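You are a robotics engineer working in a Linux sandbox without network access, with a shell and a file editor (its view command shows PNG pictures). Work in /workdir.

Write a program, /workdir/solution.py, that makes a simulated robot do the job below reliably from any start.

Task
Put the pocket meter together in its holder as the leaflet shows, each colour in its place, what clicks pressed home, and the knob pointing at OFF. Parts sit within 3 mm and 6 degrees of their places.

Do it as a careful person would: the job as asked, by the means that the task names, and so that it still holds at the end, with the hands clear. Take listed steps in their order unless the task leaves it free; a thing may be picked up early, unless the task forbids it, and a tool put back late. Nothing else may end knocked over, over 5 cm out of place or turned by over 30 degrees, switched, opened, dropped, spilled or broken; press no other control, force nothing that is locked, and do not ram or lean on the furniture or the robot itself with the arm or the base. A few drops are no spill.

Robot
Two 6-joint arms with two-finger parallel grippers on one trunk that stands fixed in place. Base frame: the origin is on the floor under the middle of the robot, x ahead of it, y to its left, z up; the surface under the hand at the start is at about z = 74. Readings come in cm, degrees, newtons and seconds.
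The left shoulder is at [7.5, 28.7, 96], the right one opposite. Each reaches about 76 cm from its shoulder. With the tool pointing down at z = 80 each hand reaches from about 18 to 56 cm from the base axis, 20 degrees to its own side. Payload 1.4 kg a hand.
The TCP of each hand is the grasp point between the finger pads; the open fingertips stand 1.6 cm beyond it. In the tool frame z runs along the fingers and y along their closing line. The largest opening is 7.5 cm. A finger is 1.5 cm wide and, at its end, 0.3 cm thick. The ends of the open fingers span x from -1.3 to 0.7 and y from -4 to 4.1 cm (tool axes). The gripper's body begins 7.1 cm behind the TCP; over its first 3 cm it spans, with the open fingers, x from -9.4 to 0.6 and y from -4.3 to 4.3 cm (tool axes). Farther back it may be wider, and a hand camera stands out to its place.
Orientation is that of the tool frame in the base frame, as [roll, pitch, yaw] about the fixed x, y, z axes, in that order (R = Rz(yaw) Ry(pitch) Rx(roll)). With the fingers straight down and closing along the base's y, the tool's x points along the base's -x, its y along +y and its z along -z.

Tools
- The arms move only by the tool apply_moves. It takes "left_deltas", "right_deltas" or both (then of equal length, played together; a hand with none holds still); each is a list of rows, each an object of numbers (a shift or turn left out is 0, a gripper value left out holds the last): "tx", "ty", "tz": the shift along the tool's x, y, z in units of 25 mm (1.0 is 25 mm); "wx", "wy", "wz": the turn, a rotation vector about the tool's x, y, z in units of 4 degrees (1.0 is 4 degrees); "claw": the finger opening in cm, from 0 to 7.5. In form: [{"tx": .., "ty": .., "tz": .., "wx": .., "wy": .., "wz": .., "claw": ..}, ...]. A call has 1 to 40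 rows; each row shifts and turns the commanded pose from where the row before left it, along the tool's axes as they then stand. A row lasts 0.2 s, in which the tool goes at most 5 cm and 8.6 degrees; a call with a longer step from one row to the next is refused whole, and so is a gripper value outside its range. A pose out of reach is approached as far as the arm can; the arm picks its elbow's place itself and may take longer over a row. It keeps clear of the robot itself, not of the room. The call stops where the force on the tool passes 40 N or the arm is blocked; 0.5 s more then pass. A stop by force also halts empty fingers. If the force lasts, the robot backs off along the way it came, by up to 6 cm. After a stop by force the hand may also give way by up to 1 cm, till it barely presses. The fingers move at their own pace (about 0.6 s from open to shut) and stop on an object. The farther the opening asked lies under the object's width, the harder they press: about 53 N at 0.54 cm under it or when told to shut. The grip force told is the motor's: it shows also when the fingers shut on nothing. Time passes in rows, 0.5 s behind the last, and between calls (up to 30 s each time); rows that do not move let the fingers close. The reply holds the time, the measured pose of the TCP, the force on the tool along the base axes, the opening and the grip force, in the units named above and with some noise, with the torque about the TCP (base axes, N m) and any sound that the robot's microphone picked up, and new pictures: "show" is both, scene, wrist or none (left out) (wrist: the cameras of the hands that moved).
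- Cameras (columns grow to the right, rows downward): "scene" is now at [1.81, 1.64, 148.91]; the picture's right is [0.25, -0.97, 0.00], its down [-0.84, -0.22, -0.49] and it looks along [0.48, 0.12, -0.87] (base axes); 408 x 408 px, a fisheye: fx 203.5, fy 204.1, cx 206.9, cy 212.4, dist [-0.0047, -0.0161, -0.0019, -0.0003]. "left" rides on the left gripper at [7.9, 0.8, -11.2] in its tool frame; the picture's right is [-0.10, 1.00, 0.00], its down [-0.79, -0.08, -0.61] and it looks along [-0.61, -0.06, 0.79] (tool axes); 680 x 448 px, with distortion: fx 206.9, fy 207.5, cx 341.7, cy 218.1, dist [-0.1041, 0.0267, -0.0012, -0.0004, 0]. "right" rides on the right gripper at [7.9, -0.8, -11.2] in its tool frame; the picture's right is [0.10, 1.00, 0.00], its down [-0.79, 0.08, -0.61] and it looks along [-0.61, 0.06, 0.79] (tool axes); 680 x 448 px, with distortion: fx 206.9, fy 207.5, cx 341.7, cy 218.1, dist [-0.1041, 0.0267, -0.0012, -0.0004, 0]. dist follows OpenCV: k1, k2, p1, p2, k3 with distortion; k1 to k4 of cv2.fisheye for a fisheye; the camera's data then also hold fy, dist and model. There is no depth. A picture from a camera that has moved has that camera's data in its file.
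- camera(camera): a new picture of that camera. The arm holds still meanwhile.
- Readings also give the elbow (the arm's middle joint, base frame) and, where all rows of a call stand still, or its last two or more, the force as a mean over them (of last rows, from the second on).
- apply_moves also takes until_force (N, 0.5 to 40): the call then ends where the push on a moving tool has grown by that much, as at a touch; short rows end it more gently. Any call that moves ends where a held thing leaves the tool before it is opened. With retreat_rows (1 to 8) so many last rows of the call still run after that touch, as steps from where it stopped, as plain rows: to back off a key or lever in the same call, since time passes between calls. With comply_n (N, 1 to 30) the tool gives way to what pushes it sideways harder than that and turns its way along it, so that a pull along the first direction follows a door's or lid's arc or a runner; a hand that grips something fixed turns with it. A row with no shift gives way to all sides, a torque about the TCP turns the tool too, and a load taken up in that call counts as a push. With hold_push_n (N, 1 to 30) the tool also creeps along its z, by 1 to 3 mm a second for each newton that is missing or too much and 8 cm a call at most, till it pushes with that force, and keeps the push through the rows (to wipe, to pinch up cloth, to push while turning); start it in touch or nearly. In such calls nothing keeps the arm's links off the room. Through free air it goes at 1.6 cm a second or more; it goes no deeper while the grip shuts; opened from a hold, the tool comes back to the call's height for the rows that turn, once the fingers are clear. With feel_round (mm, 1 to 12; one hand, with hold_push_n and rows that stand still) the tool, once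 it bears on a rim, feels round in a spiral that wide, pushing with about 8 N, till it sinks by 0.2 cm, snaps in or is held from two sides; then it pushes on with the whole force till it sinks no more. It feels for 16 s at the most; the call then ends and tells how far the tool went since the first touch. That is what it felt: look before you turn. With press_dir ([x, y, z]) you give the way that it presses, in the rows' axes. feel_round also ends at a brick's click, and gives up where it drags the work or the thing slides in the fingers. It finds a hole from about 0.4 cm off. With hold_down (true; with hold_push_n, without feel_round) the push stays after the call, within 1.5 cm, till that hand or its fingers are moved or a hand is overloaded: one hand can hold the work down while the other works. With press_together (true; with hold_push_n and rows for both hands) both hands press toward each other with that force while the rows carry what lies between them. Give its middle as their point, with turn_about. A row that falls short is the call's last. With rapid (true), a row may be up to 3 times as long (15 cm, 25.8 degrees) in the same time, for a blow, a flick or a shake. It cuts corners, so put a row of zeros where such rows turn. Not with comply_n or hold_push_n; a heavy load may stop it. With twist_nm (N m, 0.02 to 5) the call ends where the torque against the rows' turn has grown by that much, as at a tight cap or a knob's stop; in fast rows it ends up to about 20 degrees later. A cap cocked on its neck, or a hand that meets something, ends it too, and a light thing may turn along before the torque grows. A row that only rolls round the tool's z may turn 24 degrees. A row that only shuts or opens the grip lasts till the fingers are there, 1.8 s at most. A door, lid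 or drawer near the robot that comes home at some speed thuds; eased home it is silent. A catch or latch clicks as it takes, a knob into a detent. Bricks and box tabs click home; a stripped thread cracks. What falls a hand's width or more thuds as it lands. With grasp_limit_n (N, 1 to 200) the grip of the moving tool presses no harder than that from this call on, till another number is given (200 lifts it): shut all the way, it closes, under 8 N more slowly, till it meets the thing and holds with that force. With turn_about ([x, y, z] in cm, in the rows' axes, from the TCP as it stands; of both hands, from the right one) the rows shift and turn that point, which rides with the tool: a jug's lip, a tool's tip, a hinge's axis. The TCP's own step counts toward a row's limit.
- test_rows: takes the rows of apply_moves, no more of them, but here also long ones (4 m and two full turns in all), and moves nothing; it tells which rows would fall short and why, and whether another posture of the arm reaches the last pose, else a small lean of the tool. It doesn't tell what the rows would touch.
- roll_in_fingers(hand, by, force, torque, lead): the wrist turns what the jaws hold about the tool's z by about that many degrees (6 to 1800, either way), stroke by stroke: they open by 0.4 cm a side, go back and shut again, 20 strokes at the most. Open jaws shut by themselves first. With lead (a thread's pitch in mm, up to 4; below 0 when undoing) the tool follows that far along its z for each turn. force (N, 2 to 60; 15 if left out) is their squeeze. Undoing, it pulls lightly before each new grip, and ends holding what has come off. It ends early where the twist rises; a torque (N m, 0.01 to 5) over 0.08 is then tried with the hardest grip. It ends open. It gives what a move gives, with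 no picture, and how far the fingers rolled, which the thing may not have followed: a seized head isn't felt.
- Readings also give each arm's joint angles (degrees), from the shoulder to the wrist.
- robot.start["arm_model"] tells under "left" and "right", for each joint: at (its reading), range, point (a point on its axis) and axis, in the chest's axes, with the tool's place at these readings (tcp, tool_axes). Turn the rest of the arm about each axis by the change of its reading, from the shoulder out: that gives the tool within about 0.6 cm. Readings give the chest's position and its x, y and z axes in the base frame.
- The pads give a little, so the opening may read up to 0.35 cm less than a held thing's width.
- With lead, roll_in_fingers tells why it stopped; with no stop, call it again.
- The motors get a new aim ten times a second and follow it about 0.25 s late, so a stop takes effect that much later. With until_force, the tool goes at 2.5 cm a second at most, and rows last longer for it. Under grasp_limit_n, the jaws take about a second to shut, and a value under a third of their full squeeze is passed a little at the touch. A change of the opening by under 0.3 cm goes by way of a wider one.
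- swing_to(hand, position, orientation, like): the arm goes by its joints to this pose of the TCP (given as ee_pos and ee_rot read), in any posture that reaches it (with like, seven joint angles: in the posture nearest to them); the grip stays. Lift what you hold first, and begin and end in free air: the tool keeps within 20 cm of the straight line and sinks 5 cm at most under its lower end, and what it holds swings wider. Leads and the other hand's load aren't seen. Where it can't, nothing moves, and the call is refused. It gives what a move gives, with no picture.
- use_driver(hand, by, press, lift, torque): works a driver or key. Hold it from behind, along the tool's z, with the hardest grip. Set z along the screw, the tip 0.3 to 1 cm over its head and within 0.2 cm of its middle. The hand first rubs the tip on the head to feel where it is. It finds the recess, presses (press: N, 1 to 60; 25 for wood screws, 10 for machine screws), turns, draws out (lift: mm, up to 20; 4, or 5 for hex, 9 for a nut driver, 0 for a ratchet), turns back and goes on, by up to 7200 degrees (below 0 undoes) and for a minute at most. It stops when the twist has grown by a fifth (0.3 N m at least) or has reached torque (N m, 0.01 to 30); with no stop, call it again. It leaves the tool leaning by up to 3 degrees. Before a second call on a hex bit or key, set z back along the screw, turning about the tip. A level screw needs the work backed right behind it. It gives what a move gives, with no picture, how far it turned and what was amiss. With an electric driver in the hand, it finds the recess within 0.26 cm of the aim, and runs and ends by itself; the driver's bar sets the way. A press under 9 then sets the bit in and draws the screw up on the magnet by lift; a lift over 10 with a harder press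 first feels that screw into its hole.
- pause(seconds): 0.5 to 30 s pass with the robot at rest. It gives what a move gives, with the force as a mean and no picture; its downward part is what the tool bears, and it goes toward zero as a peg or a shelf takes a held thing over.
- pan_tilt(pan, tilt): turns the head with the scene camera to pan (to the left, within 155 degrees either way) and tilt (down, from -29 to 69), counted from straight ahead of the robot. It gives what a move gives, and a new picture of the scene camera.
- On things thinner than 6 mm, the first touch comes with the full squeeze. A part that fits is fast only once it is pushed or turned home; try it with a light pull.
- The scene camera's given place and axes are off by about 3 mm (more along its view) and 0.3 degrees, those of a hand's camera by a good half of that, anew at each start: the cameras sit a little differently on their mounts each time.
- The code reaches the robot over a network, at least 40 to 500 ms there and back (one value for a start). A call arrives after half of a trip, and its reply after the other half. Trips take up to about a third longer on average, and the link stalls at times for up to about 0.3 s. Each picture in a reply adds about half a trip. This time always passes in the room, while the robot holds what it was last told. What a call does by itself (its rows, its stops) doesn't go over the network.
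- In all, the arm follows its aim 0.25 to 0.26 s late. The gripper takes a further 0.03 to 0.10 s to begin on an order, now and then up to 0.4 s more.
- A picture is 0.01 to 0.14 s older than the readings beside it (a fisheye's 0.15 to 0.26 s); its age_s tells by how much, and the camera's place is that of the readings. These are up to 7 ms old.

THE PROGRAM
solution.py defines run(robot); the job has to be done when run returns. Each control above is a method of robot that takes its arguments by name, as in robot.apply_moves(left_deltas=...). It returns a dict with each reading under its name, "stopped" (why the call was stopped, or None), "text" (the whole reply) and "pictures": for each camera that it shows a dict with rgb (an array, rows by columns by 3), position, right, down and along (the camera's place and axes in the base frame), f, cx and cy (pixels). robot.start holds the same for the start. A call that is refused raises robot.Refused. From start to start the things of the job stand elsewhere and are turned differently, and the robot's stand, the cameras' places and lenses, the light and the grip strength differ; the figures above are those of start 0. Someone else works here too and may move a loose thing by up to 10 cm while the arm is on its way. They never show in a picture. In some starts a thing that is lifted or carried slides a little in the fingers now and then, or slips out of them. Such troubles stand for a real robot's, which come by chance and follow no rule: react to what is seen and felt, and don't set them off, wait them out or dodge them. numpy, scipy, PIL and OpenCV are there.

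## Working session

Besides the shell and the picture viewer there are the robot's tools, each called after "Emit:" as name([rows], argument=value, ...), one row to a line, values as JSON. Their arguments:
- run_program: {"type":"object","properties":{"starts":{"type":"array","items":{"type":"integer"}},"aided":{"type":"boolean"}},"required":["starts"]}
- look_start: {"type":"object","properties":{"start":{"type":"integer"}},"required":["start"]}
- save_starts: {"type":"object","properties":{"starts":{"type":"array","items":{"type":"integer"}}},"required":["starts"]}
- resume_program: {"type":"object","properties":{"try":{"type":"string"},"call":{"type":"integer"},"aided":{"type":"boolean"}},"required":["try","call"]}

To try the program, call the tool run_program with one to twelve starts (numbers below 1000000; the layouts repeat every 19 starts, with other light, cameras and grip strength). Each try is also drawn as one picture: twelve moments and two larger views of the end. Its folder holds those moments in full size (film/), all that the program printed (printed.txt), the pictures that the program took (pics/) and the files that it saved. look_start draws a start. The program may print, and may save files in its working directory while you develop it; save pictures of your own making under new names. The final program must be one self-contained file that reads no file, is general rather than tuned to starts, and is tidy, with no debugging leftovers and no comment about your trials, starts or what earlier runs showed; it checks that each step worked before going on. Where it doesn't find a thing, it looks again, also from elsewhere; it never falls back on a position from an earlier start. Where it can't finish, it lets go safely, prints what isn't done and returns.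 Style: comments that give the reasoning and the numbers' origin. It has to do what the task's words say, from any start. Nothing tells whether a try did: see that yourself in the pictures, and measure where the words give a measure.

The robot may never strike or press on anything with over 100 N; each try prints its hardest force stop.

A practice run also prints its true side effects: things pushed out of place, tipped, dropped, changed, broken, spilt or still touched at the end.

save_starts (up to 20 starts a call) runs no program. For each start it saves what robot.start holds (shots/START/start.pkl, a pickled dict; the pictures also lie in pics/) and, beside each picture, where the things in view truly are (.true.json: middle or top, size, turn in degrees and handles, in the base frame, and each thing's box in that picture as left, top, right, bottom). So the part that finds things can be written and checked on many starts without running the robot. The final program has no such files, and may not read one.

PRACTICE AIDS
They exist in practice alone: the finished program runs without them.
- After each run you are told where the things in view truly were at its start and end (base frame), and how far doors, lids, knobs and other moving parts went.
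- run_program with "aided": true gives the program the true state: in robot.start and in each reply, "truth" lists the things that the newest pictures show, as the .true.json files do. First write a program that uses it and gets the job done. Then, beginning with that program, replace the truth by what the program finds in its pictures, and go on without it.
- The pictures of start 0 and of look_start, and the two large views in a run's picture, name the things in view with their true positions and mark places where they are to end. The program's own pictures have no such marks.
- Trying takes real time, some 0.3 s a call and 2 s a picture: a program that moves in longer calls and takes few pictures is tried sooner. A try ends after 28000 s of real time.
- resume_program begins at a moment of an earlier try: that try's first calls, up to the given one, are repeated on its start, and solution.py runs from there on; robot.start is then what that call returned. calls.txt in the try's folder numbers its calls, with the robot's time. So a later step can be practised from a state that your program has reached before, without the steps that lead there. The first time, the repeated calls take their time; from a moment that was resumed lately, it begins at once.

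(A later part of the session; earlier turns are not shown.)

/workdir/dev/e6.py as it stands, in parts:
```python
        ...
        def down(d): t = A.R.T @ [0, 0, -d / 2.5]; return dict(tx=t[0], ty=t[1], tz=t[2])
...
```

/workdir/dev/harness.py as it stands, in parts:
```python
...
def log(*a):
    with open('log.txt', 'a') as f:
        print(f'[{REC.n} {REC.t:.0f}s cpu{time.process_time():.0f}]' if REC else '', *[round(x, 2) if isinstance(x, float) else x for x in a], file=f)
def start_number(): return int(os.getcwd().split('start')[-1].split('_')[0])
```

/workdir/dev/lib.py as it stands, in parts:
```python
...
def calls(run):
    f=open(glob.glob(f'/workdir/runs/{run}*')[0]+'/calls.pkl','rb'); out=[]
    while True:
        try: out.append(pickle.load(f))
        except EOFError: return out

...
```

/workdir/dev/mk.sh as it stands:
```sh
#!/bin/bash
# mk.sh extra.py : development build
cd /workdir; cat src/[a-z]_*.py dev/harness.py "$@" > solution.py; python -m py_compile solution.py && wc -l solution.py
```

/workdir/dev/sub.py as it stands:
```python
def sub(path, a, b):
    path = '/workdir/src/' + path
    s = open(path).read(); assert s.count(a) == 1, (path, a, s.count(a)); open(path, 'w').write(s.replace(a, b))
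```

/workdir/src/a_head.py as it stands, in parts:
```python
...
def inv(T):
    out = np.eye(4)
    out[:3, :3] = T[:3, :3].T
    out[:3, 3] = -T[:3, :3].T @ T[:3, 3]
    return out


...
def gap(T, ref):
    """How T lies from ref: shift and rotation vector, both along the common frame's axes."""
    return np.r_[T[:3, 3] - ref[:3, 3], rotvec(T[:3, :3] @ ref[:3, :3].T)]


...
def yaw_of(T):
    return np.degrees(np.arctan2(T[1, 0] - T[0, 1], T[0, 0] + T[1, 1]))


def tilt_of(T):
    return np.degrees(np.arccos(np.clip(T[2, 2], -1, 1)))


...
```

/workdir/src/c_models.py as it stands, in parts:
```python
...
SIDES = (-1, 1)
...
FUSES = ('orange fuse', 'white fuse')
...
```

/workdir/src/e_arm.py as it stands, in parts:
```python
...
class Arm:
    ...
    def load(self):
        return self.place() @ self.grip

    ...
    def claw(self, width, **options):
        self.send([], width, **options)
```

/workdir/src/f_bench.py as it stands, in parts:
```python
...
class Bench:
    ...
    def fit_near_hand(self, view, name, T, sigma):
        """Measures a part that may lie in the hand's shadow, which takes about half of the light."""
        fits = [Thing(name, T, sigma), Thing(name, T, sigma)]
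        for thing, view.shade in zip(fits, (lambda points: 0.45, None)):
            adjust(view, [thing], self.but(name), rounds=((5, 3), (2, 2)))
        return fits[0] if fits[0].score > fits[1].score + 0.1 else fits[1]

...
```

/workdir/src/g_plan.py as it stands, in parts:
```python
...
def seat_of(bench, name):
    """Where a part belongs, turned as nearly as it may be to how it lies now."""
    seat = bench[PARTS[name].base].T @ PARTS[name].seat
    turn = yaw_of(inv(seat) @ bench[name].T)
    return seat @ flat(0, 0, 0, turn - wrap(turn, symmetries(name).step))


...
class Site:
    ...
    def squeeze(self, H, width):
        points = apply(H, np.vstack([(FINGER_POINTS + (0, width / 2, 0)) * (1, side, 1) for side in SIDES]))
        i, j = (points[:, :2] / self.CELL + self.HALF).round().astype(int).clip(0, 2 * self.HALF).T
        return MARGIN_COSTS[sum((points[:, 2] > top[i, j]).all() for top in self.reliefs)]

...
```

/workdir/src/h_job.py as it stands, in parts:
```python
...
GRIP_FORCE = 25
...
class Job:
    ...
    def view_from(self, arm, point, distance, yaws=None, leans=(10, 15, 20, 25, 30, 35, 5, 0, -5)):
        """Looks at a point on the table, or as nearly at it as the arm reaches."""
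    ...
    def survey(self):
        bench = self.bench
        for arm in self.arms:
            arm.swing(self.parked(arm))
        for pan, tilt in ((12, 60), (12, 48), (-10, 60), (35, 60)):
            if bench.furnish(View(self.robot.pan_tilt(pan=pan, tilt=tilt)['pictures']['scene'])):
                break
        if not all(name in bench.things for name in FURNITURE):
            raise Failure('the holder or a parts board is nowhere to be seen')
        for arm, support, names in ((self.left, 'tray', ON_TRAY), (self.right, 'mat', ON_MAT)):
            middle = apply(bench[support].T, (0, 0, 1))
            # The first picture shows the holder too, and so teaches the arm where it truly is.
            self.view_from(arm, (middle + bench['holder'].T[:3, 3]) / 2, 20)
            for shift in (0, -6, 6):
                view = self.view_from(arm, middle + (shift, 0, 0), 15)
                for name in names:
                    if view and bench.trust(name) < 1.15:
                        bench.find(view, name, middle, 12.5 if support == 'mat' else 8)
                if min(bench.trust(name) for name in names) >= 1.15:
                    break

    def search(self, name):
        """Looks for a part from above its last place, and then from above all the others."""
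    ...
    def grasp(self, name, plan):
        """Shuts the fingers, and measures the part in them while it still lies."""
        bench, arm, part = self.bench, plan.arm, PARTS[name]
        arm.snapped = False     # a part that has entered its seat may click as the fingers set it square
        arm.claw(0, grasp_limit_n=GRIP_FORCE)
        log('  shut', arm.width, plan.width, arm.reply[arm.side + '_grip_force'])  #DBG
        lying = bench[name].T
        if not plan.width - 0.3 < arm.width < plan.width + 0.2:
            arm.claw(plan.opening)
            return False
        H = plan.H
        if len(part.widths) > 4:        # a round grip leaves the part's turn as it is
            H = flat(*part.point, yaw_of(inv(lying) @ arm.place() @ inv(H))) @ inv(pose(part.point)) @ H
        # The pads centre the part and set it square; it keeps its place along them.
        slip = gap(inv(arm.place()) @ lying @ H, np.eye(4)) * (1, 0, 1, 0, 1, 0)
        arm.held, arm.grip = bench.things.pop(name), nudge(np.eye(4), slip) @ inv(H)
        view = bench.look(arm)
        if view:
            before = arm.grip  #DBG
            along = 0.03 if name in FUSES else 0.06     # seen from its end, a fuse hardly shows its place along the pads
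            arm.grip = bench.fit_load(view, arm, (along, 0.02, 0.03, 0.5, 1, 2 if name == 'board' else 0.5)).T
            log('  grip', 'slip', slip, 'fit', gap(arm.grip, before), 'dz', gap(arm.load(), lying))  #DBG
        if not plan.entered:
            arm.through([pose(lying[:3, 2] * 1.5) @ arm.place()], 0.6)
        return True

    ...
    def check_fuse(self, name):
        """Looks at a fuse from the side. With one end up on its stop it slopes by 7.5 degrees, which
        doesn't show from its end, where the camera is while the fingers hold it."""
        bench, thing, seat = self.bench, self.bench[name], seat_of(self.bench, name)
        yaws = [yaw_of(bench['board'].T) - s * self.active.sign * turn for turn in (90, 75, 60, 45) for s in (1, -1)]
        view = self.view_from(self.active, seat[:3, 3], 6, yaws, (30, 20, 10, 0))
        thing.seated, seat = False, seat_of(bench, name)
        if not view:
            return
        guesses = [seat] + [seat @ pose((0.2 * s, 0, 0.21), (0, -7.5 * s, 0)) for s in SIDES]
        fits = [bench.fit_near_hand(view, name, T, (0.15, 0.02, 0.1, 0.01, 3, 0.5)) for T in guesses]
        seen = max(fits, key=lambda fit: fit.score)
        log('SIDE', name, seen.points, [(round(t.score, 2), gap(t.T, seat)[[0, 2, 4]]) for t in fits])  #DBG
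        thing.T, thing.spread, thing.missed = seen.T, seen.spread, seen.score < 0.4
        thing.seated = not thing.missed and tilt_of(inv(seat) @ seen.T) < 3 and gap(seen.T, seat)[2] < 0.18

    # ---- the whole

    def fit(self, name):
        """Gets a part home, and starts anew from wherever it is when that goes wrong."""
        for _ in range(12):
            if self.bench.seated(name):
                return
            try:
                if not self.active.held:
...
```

```bash
cd /workdir && for r in 209 214 216 241 255 264; do python - $r <<'EOF'
import sys,re
part=None;seen=set();o=''
for l in open(f'/workdir/runs/035_start{sys.argv[1]}/log.txt'):
    m=re.search(r"PLAN (.*?) (True|False) \('",l)
    if m: part=m[1]
    if part and 'fuse' in part and part not in seen:
        q=re.sub(r'\b0\.(\d)',r'.\1',re.sub(' +',' ',l.split(']',1)[1])).strip()
        if q.startswith('trimmed'): o=q
        if q.startswith('shut'): o+=' '+q
        if q.startswith('grip'): print(sys.argv[1],part[0],o,q[q.index('dz'):]); seen.add(part)
EOF
done
```

```text
209 w trimmed [ .06 -.1 .03 -.06 -.18 -.07] shut .52 .6 27.2 dz [-.01 -.03 .01 .03 .56 -.09]
209 o trimmed [ .05 -.04 -.02 -.18 .16 -.02] shut .51 .6 24.4 dz [-.01 -0. 0. -.08 .04 -.05]
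214 w trimmed [ .04 -.06 -0. -.13 .36 -.25] shut .5 .6 25.9 dz [ .02 -.04 .04 -.15 1.04 -.15]
214 o trimmed [ .06 .01 -.02 .26 .13 -.34] shut .51 .6 24.8 dz [ .01 .02 .02 .29 .54 -.29]
216 w trimmed [ 0. .03 .06 -.17 .25 .35] shut .51 .6 28.3 dz [ .03 .03 .02 -.15 .26 .45]
216 o trimmed [ .01 -.02 -.05 .04 -.03 -.06] shut .5 .6 26.0 dz [ .03 -.03 .03 -0. 1.18 .01]
241 w trimmed [-.1 -.01 -.03 .01 .08 .14] shut .54 .6 25.5 dz [ 0. -.02 .02 .05 .15 .2 ]
241 o trimmed [ .02 -.04 .07 .11 .12 .01] shut .51 .6 24.5 dz [ .05 -.02 .04 .25 1.37 .1 ]
255 w trimmed [ .04 -.11 .08 -.23 .35 -.08] shut .5 .6 55.4 dz [ .01 .03 .02 0. .22 -.17]
255 o trimmed [ .03 -.07 -.03 .07 .18 .13] shut .51 .6 27.5 dz [ .03 -.03 .02 .16 .32 .1 ]
264 w trimmed [-.05 .06 -.07 .42 -.5 .17] shut .49 .6 25.2 dz [.01 .02 .02 .46 .76 .36]
264 o trimmed [.05 .03 0. .16 .05 .11] shut .53 .6 24.3 dz [.02 0. .03 .22 .58 .2 ]
```

```bash
cd /workdir && export OMP_NUM_THREADS=1 OPENBLAS_NUM_THREADS=1 && python - <<'EOF'
exec(open('dev/sub.py').read())
s=open('src/h_job.py').read()
a=s.index('        bench, thing, seat = self.bench, self.bench[name], seat_of(self.bench, name)\n        yaws'); b=s.index('    # ---- the whole')
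s=s[:a]+'''        bench = self.bench
        yaws = [yaw_of(bench['board'].T) + s * self.active.sign * turn for turn in (90, 75, 60, 45) for s in SIDES]
        view = self.view_from(self.active, bench[name].T[:3, 3], 6, yaws, (30, 20, 10, 0))
        thing, seat = bench[name], seat_of(bench, name)
        thing.T, thing.seated = seat, False
        if view:
            for _ in range(3):
                seen = bench.fit_near_hand(view, name, thing.T, (0.15, 0.02, 0.15, 0.01, 6, 0.5))
                thing.T, thing.spread, thing.missed = seen.T, seen.spread, seen.score < 0.4
            thing.seated = not thing.missed and tilt_of(inv(seat) @ thing.T) < 2.5 and gap(thing.T, seat)[2] < 0.18
            log('SIDE', name, seen.points, seen.score, gap(thing.T, seat)[[0, 2, 4]], thing.seated)  #DBG

'''+s[b:]
open('src/h_job.py','w').write(s)
sub('h_job.py','''        arm.claw(0, grasp_limit_n=GRIP_FORCE)
''','''        if name in FUSES:
            # Told to shut, the fingers would hit so thin a thing with their full squeeze. In its
            # clips a fuse is held lightly, so that it can swivel between the pads and lie down.
            arm.claw(plan.width + 0.1)
            arm.claw(plan.width - 0.38, grasp_limit_n=GRIP_FORCE / (2 if plan.entered else 1))
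        else:
            arm.claw(0, grasp_limit_n=GRIP_FORCE)
''')
EOF
cat > dev/cfg.json <<'EOF'
{"upto": 4, "maxcalls": 330, "code": "s = 1 if start_number() % 2 else -1\nCFG['bias'] = {'white fuse': [-0.18 * s, 0, 0], 'orange fuse': [0.18 * s, 0, 0]}"}
EOF
cat > dev/froll.py <<'EOF'
import glob,sys,pickle
for d in sorted(glob.glob(f'/workdir/runs/{sys.argv[1]}*')):
    f=open(d+'/calls.pkl','rb'); out={}
    while True:
        try: n,nm,k,r=pickle.load(f)
        except Exception: break
        for t in (r.get('truth') or []) if nm=='camera' else []:
            if 'fuse' in t['name'] and t['centre'][2]>80: out.setdefault(t['name'][0],t['tilt'])
    print(d.split('start')[1],out,end='; ')
EOF
bash dev/mk.sh dev/main.py
```

```text
1977 solution.py
```

Emit:
run_program(starts=[214,255,264,249,251,224,186,243], aided=true)

```text
start 214: the program ran to its end; ended at 248 s after 153 calls; force stops 0; side effects: none; picture: runs/036_start214/film.png
truly, at the start (base frame, cm): meter board middle [46.4, 24.9, 77.1], turned -97.0 degrees; display block middle [58.2, -13.0, 75.5], turned -167.0 degrees; switch rotor middle [47.6, -0.8, 75.5], turned 138.0 degrees; block battery middle [55.9, -3.4, 75.6], turned 0.0 degrees; white fuse middle [42.4, -2.8, 75.9], turned -91.0 degrees; orange fuse middle [42.4, 1.2, 75.9], turned -91.0 degrees; white button middle [46.0, 3.6, 75.5], turned -67.0 degrees; black button middle [41.5, 3.7, 75.5], turned -173.0 degrees; meter front shell middle [47.4, 33.6, 75.7], turned -97.0 degrees; range knob middle [52.5, -10.4, 76.0], turned -91.0 degrees; black socket collar middle [41.7, -5.2, 75.3], turned 92.0 degrees; red socket collar middle [53.5, 2.8, 75.3], turned 129.0 degrees; parts board middle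 [46.9, 29.4, 74.9], turned -97.0 degrees; parts board middle [50.6, -4.9, 75.0], turned -91.0 degrees; meter back shell middle [53.5, 13.0, 75.8], turned -90.0 degrees; folded grey t-shirt middle [51.9, -33.7, 76.9], turned -89.0 degrees
truly, at the end (base frame, cm): meter board middle [53.6, 12.9, 77.9], turned -90.0 degrees; display block middle [58.1, -12.9, 75.5], turned -167.0 degrees; switch rotor middle [47.6, -0.7, 75.5], turned 138.0 degrees; white fuse middle [50.2, 14.2, 77.5], turned -90.0 degrees; orange fuse middle [50.1, 11.6, 77.5], turned -90.0 degrees; white button middle [46.0, 3.7, 75.5], turned -67.0 degrees; black button middle [41.5, 3.8, 75.5], turned -174.0 degrees; meter front shell middle [47.4, 33.6, 75.7], turned -97.0 degrees; range knob middle [52.5, -10.4, 76.0], turned -91.0 degrees; black socket collar middle [41.7, -5.1, 75.3], turned 92.0 degrees; red socket collar middle [53.5, 2.8, 75.3], turned 129.0 degrees; remote control middle [39.5, -55.5, 74.8], turned -88.0 degrees; parts board middle [46.9, 29.4, 74.9], turned -97.0 degrees; folded grey t-shirt middle [51.9, -33.7, 76.9], turned -89.0 degrees; folded grey t-shirt middle [52.6, -33.4, 74.9], turned -91.0 degrees; mended tuner middle [55.3, -55.0, 74.9], turned -2.0 degrees
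Stopped at white button: upto.
Not in place: white button, black button, rotor, display, front shell, knob, black collar, red collar.

start 255: the program ran to its end; ended at 348 s after 182 calls; force stops 0; side effects: none; picture: runs/036_start255/film.png
truly, at the start (base frame, cm): meter board middle [47.8, 17.7, 77.1], turned -91.0 degrees; display block middle [50.7, -10.3, 75.5], turned -107.0 degrees; switch rotor middle [44.1, -3.8, 75.5], turned -86.0 degrees; block battery middle [50.3, -3.6, 75.6], turned -86.0 degrees; white fuse middle [34.1, -7.4, 75.9], turned -86.0 degrees; orange fuse middle [33.8, -3.4, 75.9], turned -86.0 degrees; white button middle [40.7, -9.0, 75.5], turned 39.0 degrees; black button middle [35.5, -9.9, 75.5], turned -175.0 degrees; meter front shell middle [47.9, 26.4, 75.7], turned -91.0 degrees; range knob middle [34.4, -14.9, 75.9], turned 79.0 degrees; black socket collar middle [39.2, -14.1, 75.3], turned -86.0 degrees; red socket collar middle [40.1, -5.1, 75.3], turned -113.0 degrees; parts board middle [47.9, 22.2, 74.9], turned -91.0 degrees; meter back shell middle [53.5, 8.0, 75.8], turned -90.0 degrees; parts board middle [42.4, -8.9, 75.0], turned -86.0 degrees
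truly, at the end (base frame, cm): meter board middle [53.6, 8.0, 77.9], turned -90.0 degrees; display block middle [50.7, -10.3, 75.5], turned -107.0 degrees; switch rotor middle [44.1, -3.8, 75.5], turned -86.0 degrees; white fuse middle [50.2, 9.3, 77.5], turned -90.0 degrees; orange fuse middle [50.1, 6.7, 77.5], turned -90.0 degrees; white button middle [40.7, -9.0, 75.5], turned 39.0 degrees; black button middle [35.5, -9.9, 75.5], turned -175.0 degrees; meter front shell middle [47.9, 26.4, 75.7], turned -91.0 degrees; range knob middle [34.4, -14.9, 75.9], turned 79.0 degrees; black socket collar middle [39.2, -14.1, 75.3], turned -86.0 degrees; red socket collar middle [40.1, -5.1, 75.3], turned -113.0 degrees; remote control middle [39.5, -60.5, 74.8], turned -88.0 degrees; folded grey t-shirt middle [51.9, -38.7, 76.9], turned -89.0 degrees; folded grey t-shirt middle [52.6, -38.4, 74.9], turned -91.0 degrees; mended tuner middle [55.3, -60.0, 74.9], turned -2.0 degrees; parts board middle [47.9, 22.2, 74.9], turned -91.0 degrees
Stopped at white button: upto.
Not in place: white button, black button, rotor, display, front shell, knob, black collar, red collar.

start 264: the program ran to its end; ended at 428 s after 228 calls; force stops 0; side effects: none; picture: runs/036_start264/film.png
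truly, at the start (base frame, cm): meter board middle [48.6, 13.5, 77.1], turned -88.0 degrees; display block middle [58.0, -14.1, 75.5], turned 40.0 degrees; switch rotor middle [47.0, -6.0, 75.5], turned -172.0 degrees; block battery middle [57.7, -5.4, 75.6], turned -94.0 degrees; white fuse middle [41.2, -9.5, 75.9], turned -94.0 degrees; orange fuse middle [41.5, -5.5, 75.9], turned -94.0 degrees; white button middle [37.6, -19.1, 75.5], turned -93.0 degrees; black button middle [45.8, -12.2, 75.5], turned 115.0 degrees; meter front shell middle [48.3, 22.1, 75.7], turned -88.0 degrees; range knob middle [51.4, -11.9, 75.9], turned 100.0 degrees; red socket collar middle [46.1, -15.8, 75.3], turned -18.0 degrees; parts board middle [49.2, -12.0, 75.0], turned -94.0 degrees; meter back shell middle [48.5, 3.0, 75.8], turned -90.0 degrees; parts board middle [48.4, 17.9, 74.9], turned -88.0 degrees; folded grey t-shirt middle [46.9, -43.7, 76.9], turned -89.0 degrees; folded grey t-shirt middle [47.6, -43.4, 74.9], turned -91.0 degrees
truly, at the end (base frame, cm): meter board middle [48.6, 2.9, 77.9], turned -90.0 degrees; display block middle [58.0, -14.1, 75.5], turned 40.0 degrees; switch rotor middle [47.0, -5.9, 75.5], turned -172.0 degrees; white fuse middle [45.1, 4.2, 77.5], turned -90.0 degrees; orange fuse middle [45.1, 1.6, 77.5], turned -90.0 degrees; white button middle [37.6, -19.0, 75.5], turned -93.0 degrees; black button middle [45.8, -12.2, 75.5], turned 115.0 degrees; meter front shell middle [48.3, 22.1, 75.7], turned -88.0 degrees; range knob middle [51.4, -11.9, 75.9], turned 100.0 degrees; black socket collar middle [53.4, -4.8, 75.3], turned -25.0 degrees; red socket collar middle [46.1, -15.8, 75.3], turned -18.0 degrees; folded grey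 t-shirt middle [46.9, -43.7, 76.9], turned -89.0 degrees; remote control middle [34.5, -65.5, 74.8], turned -88.0 degrees; folded grey t-shirt middle [47.6, -43.4, 74.9], turned -91.0 degrees; mended tuner middle [50.3, -65.0, 74.9], turned -2.0 degrees; white plug middle [56.6, 60.4, 74.6], turned 90.0 degrees
Stopped at white button: upto.
Not in place: white button, black button, rotor, display, front shell, knob, black collar, red collar.

start 249: the program ran to its end; ended at 300 s after 164 calls; force stops 0; side effects: none; picture: runs/036_start249/film.png
truly, at the start (base frame, cm): meter board middle [31.8, 20.7, 77.1], turned -87.0 degrees; display block middle [41.6, -15.8, 76.1], turned 21.0 degrees; switch rotor middle [41.3, -3.0, 75.5], turned 38.0 degrees; block battery middle [46.0, -5.2, 75.6], turned -92.0 degrees; white fuse middle [29.5, -7.5, 75.9], turned -92.0 degrees; orange fuse middle [29.6, -3.5, 75.9], turned -92.0 degrees; white button middle [32.8, -18.2, 75.5], turned 70.0 degrees; black button middle [33.4, -6.3, 75.5], turned 87.0 degrees; meter front shell middle [31.4, 29.4, 75.7], turned -87.0 degrees; range knob middle [39.1, -9.1, 75.9], turned -126.0 degrees; black socket collar middle [32.8, -13.5, 75.3], turned 59.0 degrees; red socket collar middle [34.1, -10.0, 75.3], turned -92.0 degrees; meter back shell middle [38.5, 8.0, 75.8], turned -90.0 degrees; parts board middle [37.6, -9.7, 75.0], turned -92.0 degrees; parts board middle [31.6, 25.2, 74.9], turned -87.0 degrees; folded grey t-shirt middle [36.9, -38.7, 76.9], turned -89.0 degrees
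truly, at the end (base frame, cm): meter board middle [38.6, 8.0, 77.9], turned -90.0 degrees; display block middle [41.6, -15.9, 76.1], turned 21.0 degrees; switch rotor middle [41.3, -3.0, 75.5], turned 38.0 degrees; white fuse middle [35.2, 9.3, 77.5], turned -90.0 degrees; orange fuse middle [35.2, 6.7, 77.5], turned -90.0 degrees; white button middle [32.8, -18.2, 75.5], turned 70.0 degrees; black button middle [33.4, -6.3, 75.5], turned 87.0 degrees; meter front shell middle [31.4, 29.4, 75.7], turned -87.0 degrees; range knob middle [39.1, -9.1, 75.9], turned -126.0 degrees; black socket collar middle [32.8, -13.5, 75.3], turned 59.0 degrees; red socket collar middle [34.1, -10.0, 75.3], turned -92.0 degrees; folded grey t-shirt middle [36.9, -38.7, 76.9], turned -89.0 degrees; remote control middle [24.5, -60.5, 74.8], turned -88.0 degrees; folded grey t-shirt middle [37.6, -38.4, 74.9], turned -91.0 degrees; mended tuner middle [40.3, -60.0, 74.9], turned -2.0 degrees; parts board middle [31.6, 25.2, 74.9], turned -87.0 degrees
Stopped at white button: upto.
Not in place: white button, black button, rotor, display, front shell, knob, black collar, red collar.

start 251: the program ran to its end; ended at 271 s after 157 calls; force stops 0; side effects: none; picture: runs/036_start251/film.png
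truly, at the start (base frame, cm): meter board middle [41.2, 22.3, 77.1], turned -87.0 degrees; display block middle [42.6, -11.9, 75.5], turned 36.0 degrees; switch rotor middle [32.5, 1.1, 75.5], turned -14.0 degrees; block battery middle [41.8, -0.7, 75.6], turned -90.0 degrees; white fuse middle [25.4, -3.3, 75.9], turned -90.0 degrees; orange fuse middle [25.4, 0.7, 75.9], turned -90.0 degrees; white button middle [28.1, -7.2, 75.5], turned 160.0 degrees; black button middle [22.9, -10.5, 75.5], turned -32.0 degrees; meter front shell middle [40.8, 31.0, 75.7], turned -87.0 degrees; range knob middle [35.7, -8.3, 75.9], turned 35.0 degrees; black socket collar middle [37.8, -4.3, 75.3], turned -3.0 degrees; red socket collar middle [34.0, -4.5, 75.3], turned 77.0 degrees; parts board middle [33.6, -5.4, 75.0], turned -90.0 degrees; meter back shell middle [38.5, 13.0, 75.8], turned -90.0 degrees; parts board middle [41.0, 26.8, 74.9], turned -87.0 degrees; folded grey t-shirt middle [36.9, -33.7, 76.9], turned -89.0 degrees
truly, at the end (base frame, cm): meter board middle [38.6, 13.0, 77.9], turned -90.0 degrees; display block middle [42.6, -11.9, 75.5], turned 36.0 degrees; switch rotor middle [32.5, 1.1, 75.5], turned -14.0 degrees; white fuse middle [35.2, 14.3, 77.6], turned -90.0 degrees; orange fuse middle [35.2, 11.7, 77.6], turned -90.0 degrees; white button middle [28.1, -7.2, 75.5], turned 160.0 degrees; black button middle [22.9, -10.5, 75.5], turned -32.0 degrees; meter front shell middle [40.8, 31.0, 75.7], turned -87.0 degrees; range knob middle [35.7, -8.3, 75.9], turned 35.0 degrees; black socket collar middle [37.8, -4.3, 75.3], turned -3.0 degrees; red socket collar middle [34.0, -4.5, 75.3], turned 77.0 degrees; remote control middle [24.5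, -55.5, 74.8], turned -88.0 degrees; folded grey t-shirt middle [36.9, -33.7, 76.9], turned -89.0 degrees; mended tuner middle [40.4, -55.0, 74.9], turned -2.0 degrees; folded grey t-shirt middle [37.6, -33.4, 74.9], turned -91.0 degrees; parts board middle [41.0, 26.8, 74.9], turned -87.0 degrees
Stopped at white button: upto.
Not in place: white button, black button, rotor, display, front shell, knob, black collar, red collar.

start 224: the program ran to its end; ended at 532 s after 331 calls; force stops 0; side effects: none; picture: runs/036_start224/film.png
truly, at the start (base frame, cm): meter board middle [38.6, 24.6, 77.1], turned -107.0 degrees; display block middle [39.9, -10.4, 75.5], turned -154.0 degrees; switch rotor middle [49.0, -5.6, 75.5], turned -95.0 degrees; block battery middle [48.0, 4.6, 75.6], turned 41.0 degrees; white fuse middle [32.7, -2.4, 75.9], turned -81.0 degrees; orange fuse middle [32.0, 1.5, 75.9], turned -81.0 degrees; white button middle [35.2, -4.6, 75.5], turned 64.0 degrees; meter front shell middle [41.1, 32.9, 75.7], turned -107.0 degrees; range knob middle [40.2, -4.7, 75.9], turned 145.0 degrees; black socket collar middle [36.3, 0.0, 75.3], turned 20.0 degrees; red socket collar middle [44.8, -1.9, 75.3], turned -52.0 degrees; parts board middle [41.1, -3.1, 75.0], turned -81.0 degrees; parts board middle [39.9, 28.9, 74.9], turned -107.0 degrees; meter back shell middle [48.5, 13.0, 75.8], turned -90.0 degrees; folded grey t-shirt middle [46.9, -33.7, 76.9], turned -89.0 degrees; folded grey t-shirt middle [47.6, -33.4, 74.9], turned -91.0 degrees
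truly, at the end (base frame, cm): meter board middle [48.4, 13.0, 77.9], turned -90.0 degrees; display block middle [39.9, -10.4, 75.5], turned -154.0 degrees; switch rotor middle [49.0, -5.6, 75.5], turned -95.0 degrees; white fuse middle [44.4, -5.3, 75.1], turned -135.0 degrees; white button middle [35.2, -4.6, 75.5], turned 64.0 degrees; black button middle [50.5, -1.0, 75.5], turned 140.0 degrees; range knob middle [40.2, -4.7, 75.9], turned 145.0 degrees; black socket collar middle [36.3, 0.0, 75.3], turned 20.0 degrees; red socket collar middle [44.8, -1.9, 75.3], turned -52.0 degrees; parts board middle [41.1, -3.1, 75.0], turned -81.0 degrees; meter back shell middle [48.5, 13.0, 75.8], turned -90.0 degrees; remote control middle [34.5, -55.5, 74.8], turned -88.0 degrees; folded grey t-shirt middle [47.6, -33.4, 74.9], turned -91.0 degrees; folded grey t-shirt middle [46.9, -33.7, 76.9], turned -89.0 degrees; pocket meter leaflet middle [71.4, 11.3, 87.3], turned -99.0 degrees; parts board middle [39.9, 28.9, 74.9], turned -107.0 degrees
 line 1139, in look
    view = arm.picture()
  File "solution.py", line 778, in picture
    reply = self.robot.camera(camera=self.side)
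  File "solution.py", line 1921, in call
    if s.n > globals().get('CFG', {}).get('maxcalls', 640): raise RuntimeError('too many calls')
                                                            ^^^^^^^^^^^^^^^^^^^^^^^^^^^^^^^^^^^^
RuntimeError: too many calls

start 186: the program ran to its end; ended at 217 s after 105 calls; force stops 0; side effects: none; picture: runs/036_start186/film.png
truly, at the start (base frame, cm): meter board middle [38.6, 24.6, 77.1], turned -107.0 degrees; display block middle [39.9, -10.4, 75.5], turned -154.0 degrees; switch rotor middle [49.0, -5.6, 75.5], turned -95.0 degrees; block battery middle [48.0, 4.6, 75.6], turned 41.0 degrees; white fuse middle [32.7, -2.4, 75.9], turned -81.0 degrees; orange fuse middle [32.0, 1.5, 75.9], turned -81.0 degrees; white button middle [35.2, -4.6, 75.5], turned 64.0 degrees; black button middle [50.5, -1.0, 75.5], turned 140.0 degrees; meter front shell middle [41.1, 32.9, 75.7], turned -107.0 degrees; range knob middle [40.2, -4.7, 75.9], turned 145.0 degrees; black socket collar middle [36.3, 0.0, 75.3], turned 20.0 degrees; red socket collar middle [44.8, -1.9, 75.3], turned -52.0 degrees; remote control middle [34.5, -55.5, 74.8], turned -88.0 degrees; parts board middle [39.9, 28.9, 74.9], turned -107.0 degrees; folded grey t-shirt middle [46.9, -33.7, 76.9], turned -89.0 degrees; folded grey t-shirt middle [47.6, -33.4, 74.9], turned -91.0 degrees
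truly, at the end (base frame, cm): meter board middle [38.6, 24.6, 77.1], turned -107.0 degrees; display block middle [39.9, -10.4, 75.5], turned -154.0 degrees; switch rotor middle [49.0, -5.6, 75.5], turned -95.0 degrees; block battery middle [30.8, 8.8, 75.3], turned 14.0 degrees; white fuse middle [32.7, -2.4, 75.9], turned -81.0 degrees; orange fuse middle [32.0, 1.5, 75.9], turned -81.0 degrees; white button middle [35.2, -4.6, 75.5], turned 64.0 degrees; black button middle [50.5, -1.0, 75.5], turned 140.0 degrees; meter front shell middle [41.1, 32.9, 75.7], turned -107.0 degrees; range knob middle [40.2, -4.7, 75.9], turned 145.0 degrees; black socket collar middle [36.3, 0.0, 75.3], turned 20.0 degrees; red socket collar middle [44.8, -1.9, 75.3], turned -52.0 degrees; remote control middle [34.5, -55.5, 74.8], turned -88.0 degrees; folded grey t-shirt middle [46.9, -33.7, 76.9], turned -89.0 degrees; parts board middle [39.9, 28.9, 74.9], turned -107.0 degrees; folded grey t-shirt middle [47.6, -33.4, 74.9], turned -91.0 degrees
Stopped at battery: it is nowhere to be seen.
Not in place: battery, board, white fuse, orange fuse, white button, black button, rotor, display, front shell, knob, black collar, red collar.

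start 243: the program ran to its end; ended at 267 s after 167 calls; force stops 0; side effects: none; picture: runs/036_start243/film.png
truly, at the start (base frame, cm): meter board middle [38.6, 24.6, 77.1], turned -107.0 degrees; display block middle [39.9, -10.4, 75.5], turned -154.0 degrees; switch rotor middle [49.0, -5.6, 75.5], turned -95.0 degrees; block battery middle [48.0, 4.6, 75.6], turned 41.0 degrees; white fuse middle [32.7, -2.4, 75.9], turned -81.0 degrees; orange fuse middle [32.0, 1.5, 75.9], turned -81.0 degrees; white button middle [35.2, -4.6, 75.5], turned 64.0 degrees; black button middle [50.5, -1.0, 75.5], turned 140.0 degrees; meter front shell middle [41.1, 32.9, 75.7], turned -107.0 degrees; range knob middle [40.2, -4.7, 75.9], turned 145.0 degrees; black socket collar middle [36.3, 0.0, 75.3], turned 20.0 degrees; red socket collar middle [44.8, -1.9, 75.3], turned -52.0 degrees; remote control middle [34.5, -55.5, 74.8], turned -88.0 degrees; folded grey t-shirt middle [46.9, -33.7, 76.9], turned -89.0 degrees; folded grey t-shirt middle [47.6, -33.4, 74.9], turned -91.0 degrees; parts board middle [39.9, 28.9, 74.9], turned -107.0 degrees
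truly, at the end (base frame, cm): meter board middle [48.4, 13.1, 77.9], turned -90.0 degrees; display block middle [39.9, -10.3, 75.5], turned -155.0 degrees; switch rotor middle [49.0, -5.5, 75.5], turned -95.0 degrees; white fuse middle [45.0, 14.4, 77.5], turned -90.0 degrees; orange fuse middle [45.0, 11.8, 77.6], turned -90.0 degrees; white button middle [35.2, -4.5, 75.5], turned 63.0 degrees; black button middle [50.5, -1.0, 75.5], turned 140.0 degrees; meter front shell middle [41.1, 32.9, 75.7], turned -107.0 degrees; range knob middle [40.2, -4.7, 75.9], turned 145.0 degrees; black socket collar middle [36.3, 0.0, 75.3], turned 19.0 degrees; red socket collar middle [44.8, -1.9, 75.3], turned -52.0 degrees; remote control middle [34.5, -55.5, 74.8], turned -88.0 degrees; parts board middle [39.9, 28.9, 74.9], turned -107.0 degrees; folded grey t-shirt middle [46.9, -33.7, 76.9], turned -89.0 degrees; folded grey t-shirt middle [47.6, -33.4, 74.9], turned -91.0 degrees; mended tuner middle [50.4, -55.0, 74.9], turned -2.0 degrees
Stopped at white button: upto.
Not in place: white button, black button, rotor, display, front shell, knob, black collar, red collar.
```

```bash
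cd /workdir && python dev/ftruth.py 036 | sed 's/<STOPPED[^>]*>/<STOP>/g; s/ 0\. 0\.//g'; python dev/froll.py 036
```

```text
== 186
== 214
   w@75 l30 <BIAS  [.18]> in(0,1) p7(0,-1) h1.8 SNAP p12(-2,-5)* TRUE(x+0.1 z[77.1, 77.9] tilt6)
   o@104 l30 <BIAS  [-.18]> in(0,2) p7(-3,0) h2.8 p12(-4,-1) p17(-6,-6) p22(-9,-8) <SIDE  75 .65 [-.29 .15 7.39] False> TRUE(x-0.3 z[77.1, 78.3] tilt20)
   o@133 l36 p7(-5,-1) p12(-6,-3) p17(-8,-4) p8(-0,-1) SNAP p17(-4,-7)* TRUE(x-0.1 z[77.1, 77.9] tilt21)
== 224
   w@72 l24 <BIAS  [.18]> in(2,4) p7(3,3) h4.4 in(0,4) p7(-0,2) h3.6 in(1,4) p7(-1,2) h4.0 in(1,3) p7(0,2) h3.6 in(3,3) p7(2,2) h3.4 p12(1,-0) p17(0,-1) p22(-3,-4) <SIDE  73 .62 [.25 .01 -17.49] False> TRUE(x+0.6 z[77.1, 78.8] tilt21) <RESTORE board [.07 .4 .27 4.68 -.47 -.81]>
   w@195 l30 p7(-2,-2) p12(-3,-4) p17(-4,-5) p22(-8,-8) <SIDE  72 .53 [.29 -.07 -18.01] False> TRUE(x+0.6 z[76.8, 78.4] tilt18)
   w@216 l24 p7(0,-3) p12(-1,-5) p17(-4,-7) p8(-3,-6) p17(-4,-7) <STOP> p8(1,-2) p17(-6,-8) <STOP> p8(-0,-3) <STOP> p17(1,-2) <STOP> p22(1,-3) <SIDE  71 .52 [.24 -.07 -18.01] False> TRUE(x+0.6 z[76.8, 78.4] tilt18)
   w@247 l16 p7(-0,-3) p12(-1,-4) p17(-3,-5) p8(-4,-5) p17(-4,-6) <STOP> p8(1,-2) p17(-6,-7) <STOP> p8(1,-2) p17(-5,-6) p22(-7,-10) <SIDE  69 .5 [.25 -.11 -19.12] False> TRUE(x+0.6 z[76.7, 78.4] tilt27)
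   w@279 l16 p7(0,-3) p12(-1,-4) p17(-4,-7) p8(-4,-5) p17(-5,-6) <STOP> p8(1,-2) p17(-6,-7) <STOP> p8(0,-2) p17(-4,-6) p22(-7,-10) <SIDE  67 .51 [.42 -.1 -20.6] False> TRUE(x+0.6 z[76.7, 78.5] tilt38)
   w@309 l30> in(-0,1)
   w@329 l30
== 243
   w@80 l24 <BIAS  [-.18]> in(1,3) SNAP p7(-2,-0)* TRUE(x+0.0 z[77.2, 77.8] tilt1)
   o@103 l16 <BIAS  [.18]> in(-0,3) p7(0,2) h3.6 p12(-0,1) p17(-1,-2) p22(-4,-5) <SIDE  69 .68 [.31 .15 -5.61] False> TRUE(x+0.2 z[77.1, 78.2] tilt9)
   o@136 l24 p7(2,-0) p12(1,-1) p17(-1,-4) p8(-4,-5) p17(-4,-6) <STOP> p8(0,-3) p17(-6,-8) <STOP> p8(-2,-4) p17(-7,-8) p22(-8,-9) <SIDE  70 .72 [.05 .07 -1.88] True> TRUE(x+0.0 z[77.1, 78.0] tilt5)
== 249
   w@61 l0 <BIAS  [-.18]> in(-1,1) p7(-3,0) h2.1 p12(-2,-1) p17(-2,-2) p22(-3,-3) <SIDE  83 .68 [-.31 .26 4.69] False> TRUE(x-0.3 z[77.3, 78.2] tilt6)
   w@89 l24 p7(-4,1) p12(-5,-1) p17(-6,-2) p8(0,-0) p17(-2,-3) p8(5,-0) SNAP p17(-0,-5)* TRUE(x+0.0 z[77.2, 77.8] tilt1)
   o@111 l0 <BIAS  [.18]> in(-1,1) p7(1,-1) h1.2 p12(1,-1) p17(1,-2) p22(1,-3) <SIDE  76 .74 [.07 .15 -1.64] True> TRUE(x+0.0 z[77.3, 78.0] tilt3)
   o@148 l16 SNAP p7(-1,-2)* TRUE(x+0.0 z[77.2, 77.8] tilt3)
== 251
   w@60 l0 <BIAS  [-.18]> in(-0,2) p7(-2,1) h2.5 p12(-2,0) p17(-2,0) p22(-2,-0) <SIDE  80 .66 [-.2 .24 7.35] False> TRUE(x-0.2 z[77.2, 78.2] tilt8)
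   w@90 l24 p7(-3,1) p12(-4,-0) p17(-4,-4) p8(2,-2) p17(-0,-4) p8(5,-2) p17(1,-4) p8(6,-2) p17(2,-4) p22(-3,-5) <SIDE  68 .67 [.11 .13 6.16] False> TRUE(x+0.1 z[77.1, 78.2] tilt8)
   w@118 l30 p7(0,-1) SNAP p12(-0,-1)* TRUE(x+0.0 z[77.1, 78.0] tilt5)
   o@135 l0 <BIAS  [.18]> in(-0,1) SNAP p7(1,-1)* TRUE(x+0.0 z[77.3, 78.0] tilt3)
== 255
   w@69 l30 <BIAS  [-.18]> in(-0,2) p7(-4,0) h2.8 p12(-4,-3) p17(-6,-5) p22(-9,-8) <SIDE  76 .78 [-.25 .12 6.79] False> TRUE(x-0.3 z[77.1, 78.2] tilt8)
   w@99 l24 p7(-4,-1) p12(-4,-2) p17(-5,-6) p8(-0,-5) p17(-2,-8) p8(3,-5) p17(-1,-8) p8(4,-5) p17(-1,-8) p22(-4,-10) <SIDE  69 .69 [.04 .05 4.87] False> TRUE(x+0.0 z[77.2, 78.0] tilt5)
   w@129 l30 p7(-1,-2) SNAP p12(-3,-6)* TRUE(x+0.0 z[77.2, 77.8] tilt0)
   o@148 l30 <BIAS  [.18]> in(-0,1) p7(0,-2) h0.8 SNAP p12(-1,-5)* TRUE(x-0.1 z[77.2, 77.8] tilt0)
== 264
   w@66 l30 <BIAS  [.18]> in(0,2) p7(0,0) h3.1 p12(-1,-1) p17(-2,-3) p22(-4,-6) <SIDE  82 .57 [.28 .23 -4.52] False> TRUE(x+0.2 z[77.3, 78.2] tilt7)
   w@92 l24 p7(1,-1) p12(-0,-2) p17(-2,-4) p8(-3,-3) p17(-5,-6) <STOP> p8(-2,-0) p17(-8,-7) <STOP> SNAP p8(-3,-2)* TRUE(x-0.1 z[77.2, 77.8] tilt2)
   o@120 l30 <BIAS  [-.18]> in(0,2) p7(-3,1) h3.2 p12(-4,-1) p17(-6,-5) p22(-8,-8) <SIDE  73 .68 [-.17 .15 7.25] False> TRUE(x-0.2 z[77.2, 78.2] tilt8)
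   o@152 l24 p7(-3,-1) p12(-4,-2) p17(-4,-6) p8(0,-4) p17(-2,-6) p8(2,-4) p17(-2,-6) p8(3,-3) p17(-1,-6) p22(-6,-9) <SIDE  72 .7 [-.15 .14 7.75] False> TRUE(x-0.2 z[77.1, 78.2] tilt8)
   o@181 l30 p7(-3,-1) p12(-4,-3) p17(-5,-5) p8(0,-3) p17(-3,-7) p8(2,-4) p17(-3,-7) p8(3,-4) p17(-2,-7) p22(-6,-10) <SIDE  68 .66 [-.02 .05 3.43] False> TRUE(x-0.1 z[77.1, 78.0] tilt4)
   o@211 l30 p7(-2,-2) SNAP p12(-4,-4)* TRUE(x-0.1 z[77.2, 77.8] tilt1)
186 {}; 214 {'w': 7, 'o': 17}; 224 {'w': 6}; 243 {'w': 1, 'o': 7}; 249 {'w': 4, 'o': 3}; 251 {'w': 8, 'o': 3}; 255 {'w': 1, 'o': 1}; 264 {'w': 5, 'o': 0}; 
```

```bash
cd /workdir && ls && wc -l src/*.py && cat dev/mk.sh && cat dev/cfg.json && cat dev/main.py
```

```text
__pycache__
dev
old
pics
runs
shots
solution.py
src
start0
    68 src/a_head.py
    83 src/b_solids.py
   167 src/c_models.py
   299 src/d_vision.py
   316 src/e_arm.py
   298 src/f_bench.py
   238 src/g_plan.py
   433 src/h_job.py
  1902 total
#!/bin/bash
# mk.sh extra.py : development build
cd /workdir; cat src/[a-z]_*.py dev/harness.py "$@" > solution.py; python -m py_compile solution.py && wc -l solution.py
{"upto": 4, "maxcalls": 330, "code": "s = 1 if start_number() % 2 else -1\nCFG['bias'] = {'white fuse': [-0.18 * s, 0, 0], 'orange fuse': [0.18 * s, 0, 0]}"}


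def snapshot(job, tag):
    def thing(t): return {k: v for k, v in t.__dict__.items() if k != 'shape'}
    arms = [{k: (thing(v) if k == 'held' and v else v) for k, v in a.__dict__.items() if k not in ('robot', 'reply')} for a in job.arms]
    pickle.dump((REC.n, {k: thing(t) for k, t in job.bench.things.items()}, arms, job.active and job.active.side), open(f'state_{tag}.pkl', 'wb'))
    log('SNAP', tag, 'call', REC.n)
def restore(robot, path):
    n, things, arms, active = pickle.load(open(path, 'rb'))
    def thing(d):
        t = Thing(d['name'], d['T']); t.__dict__.update(d); return t
    job = RealJob.__new__(RealJob); job.robot = robot; robot.n = n; job.bench = Bench(); job.bench.things = {k: thing(d) for k, d in things.items()}
    job.arms = []; job.plan = None
    for d in arms:
        a = Arm.__new__(Arm); a.__dict__.update(d); a.robot = robot; a.held = a.held and thing(a.held); job.arms.append(a)
    job.left, job.right = job.arms; job.active = active and getattr(job, active); job.survey = lambda: None
    return job
RealJob, real_run, real_fit = Job, run, Job.fit
def dev_fit(job, name):
    if not job.bench.seated(name):
        if list(PARTS).index(name) >= CFG.get('upto', 99): raise Failure('upto')
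        snapshot(job, name.replace(' ', '_'))
    real_fit(job, name)
Job.fit = dev_fit
real_insert = Job.insert
def dev_insert(job, name, plan, offset):
    if plan.final and name in CFG.get('bias', {}):
        offset = np.array(CFG['bias'].pop(name)); log('BIAS', name, offset)
    return real_insert(job, name, plan, offset)
Job.insert = dev_insert
def run(robot):
    global REC, CFG, Job
    REC = robot = Rec(robot)
    CFG = json.load(open('/workdir/dev/cfg.json')) if os.path.exists('/workdir/dev/cfg.json') else {}
    if CFG.get('code'): exec(CFG['code'], globals())
    if CFG.get('state'):
        class Job(RealJob):
            def __new__(cls, robot): return restore(robot, CFG['state'])
    try:
        real_run(robot)
    except Exception:
        log(traceback.format_exc()); print(traceback.format_exc()[-400:])
```

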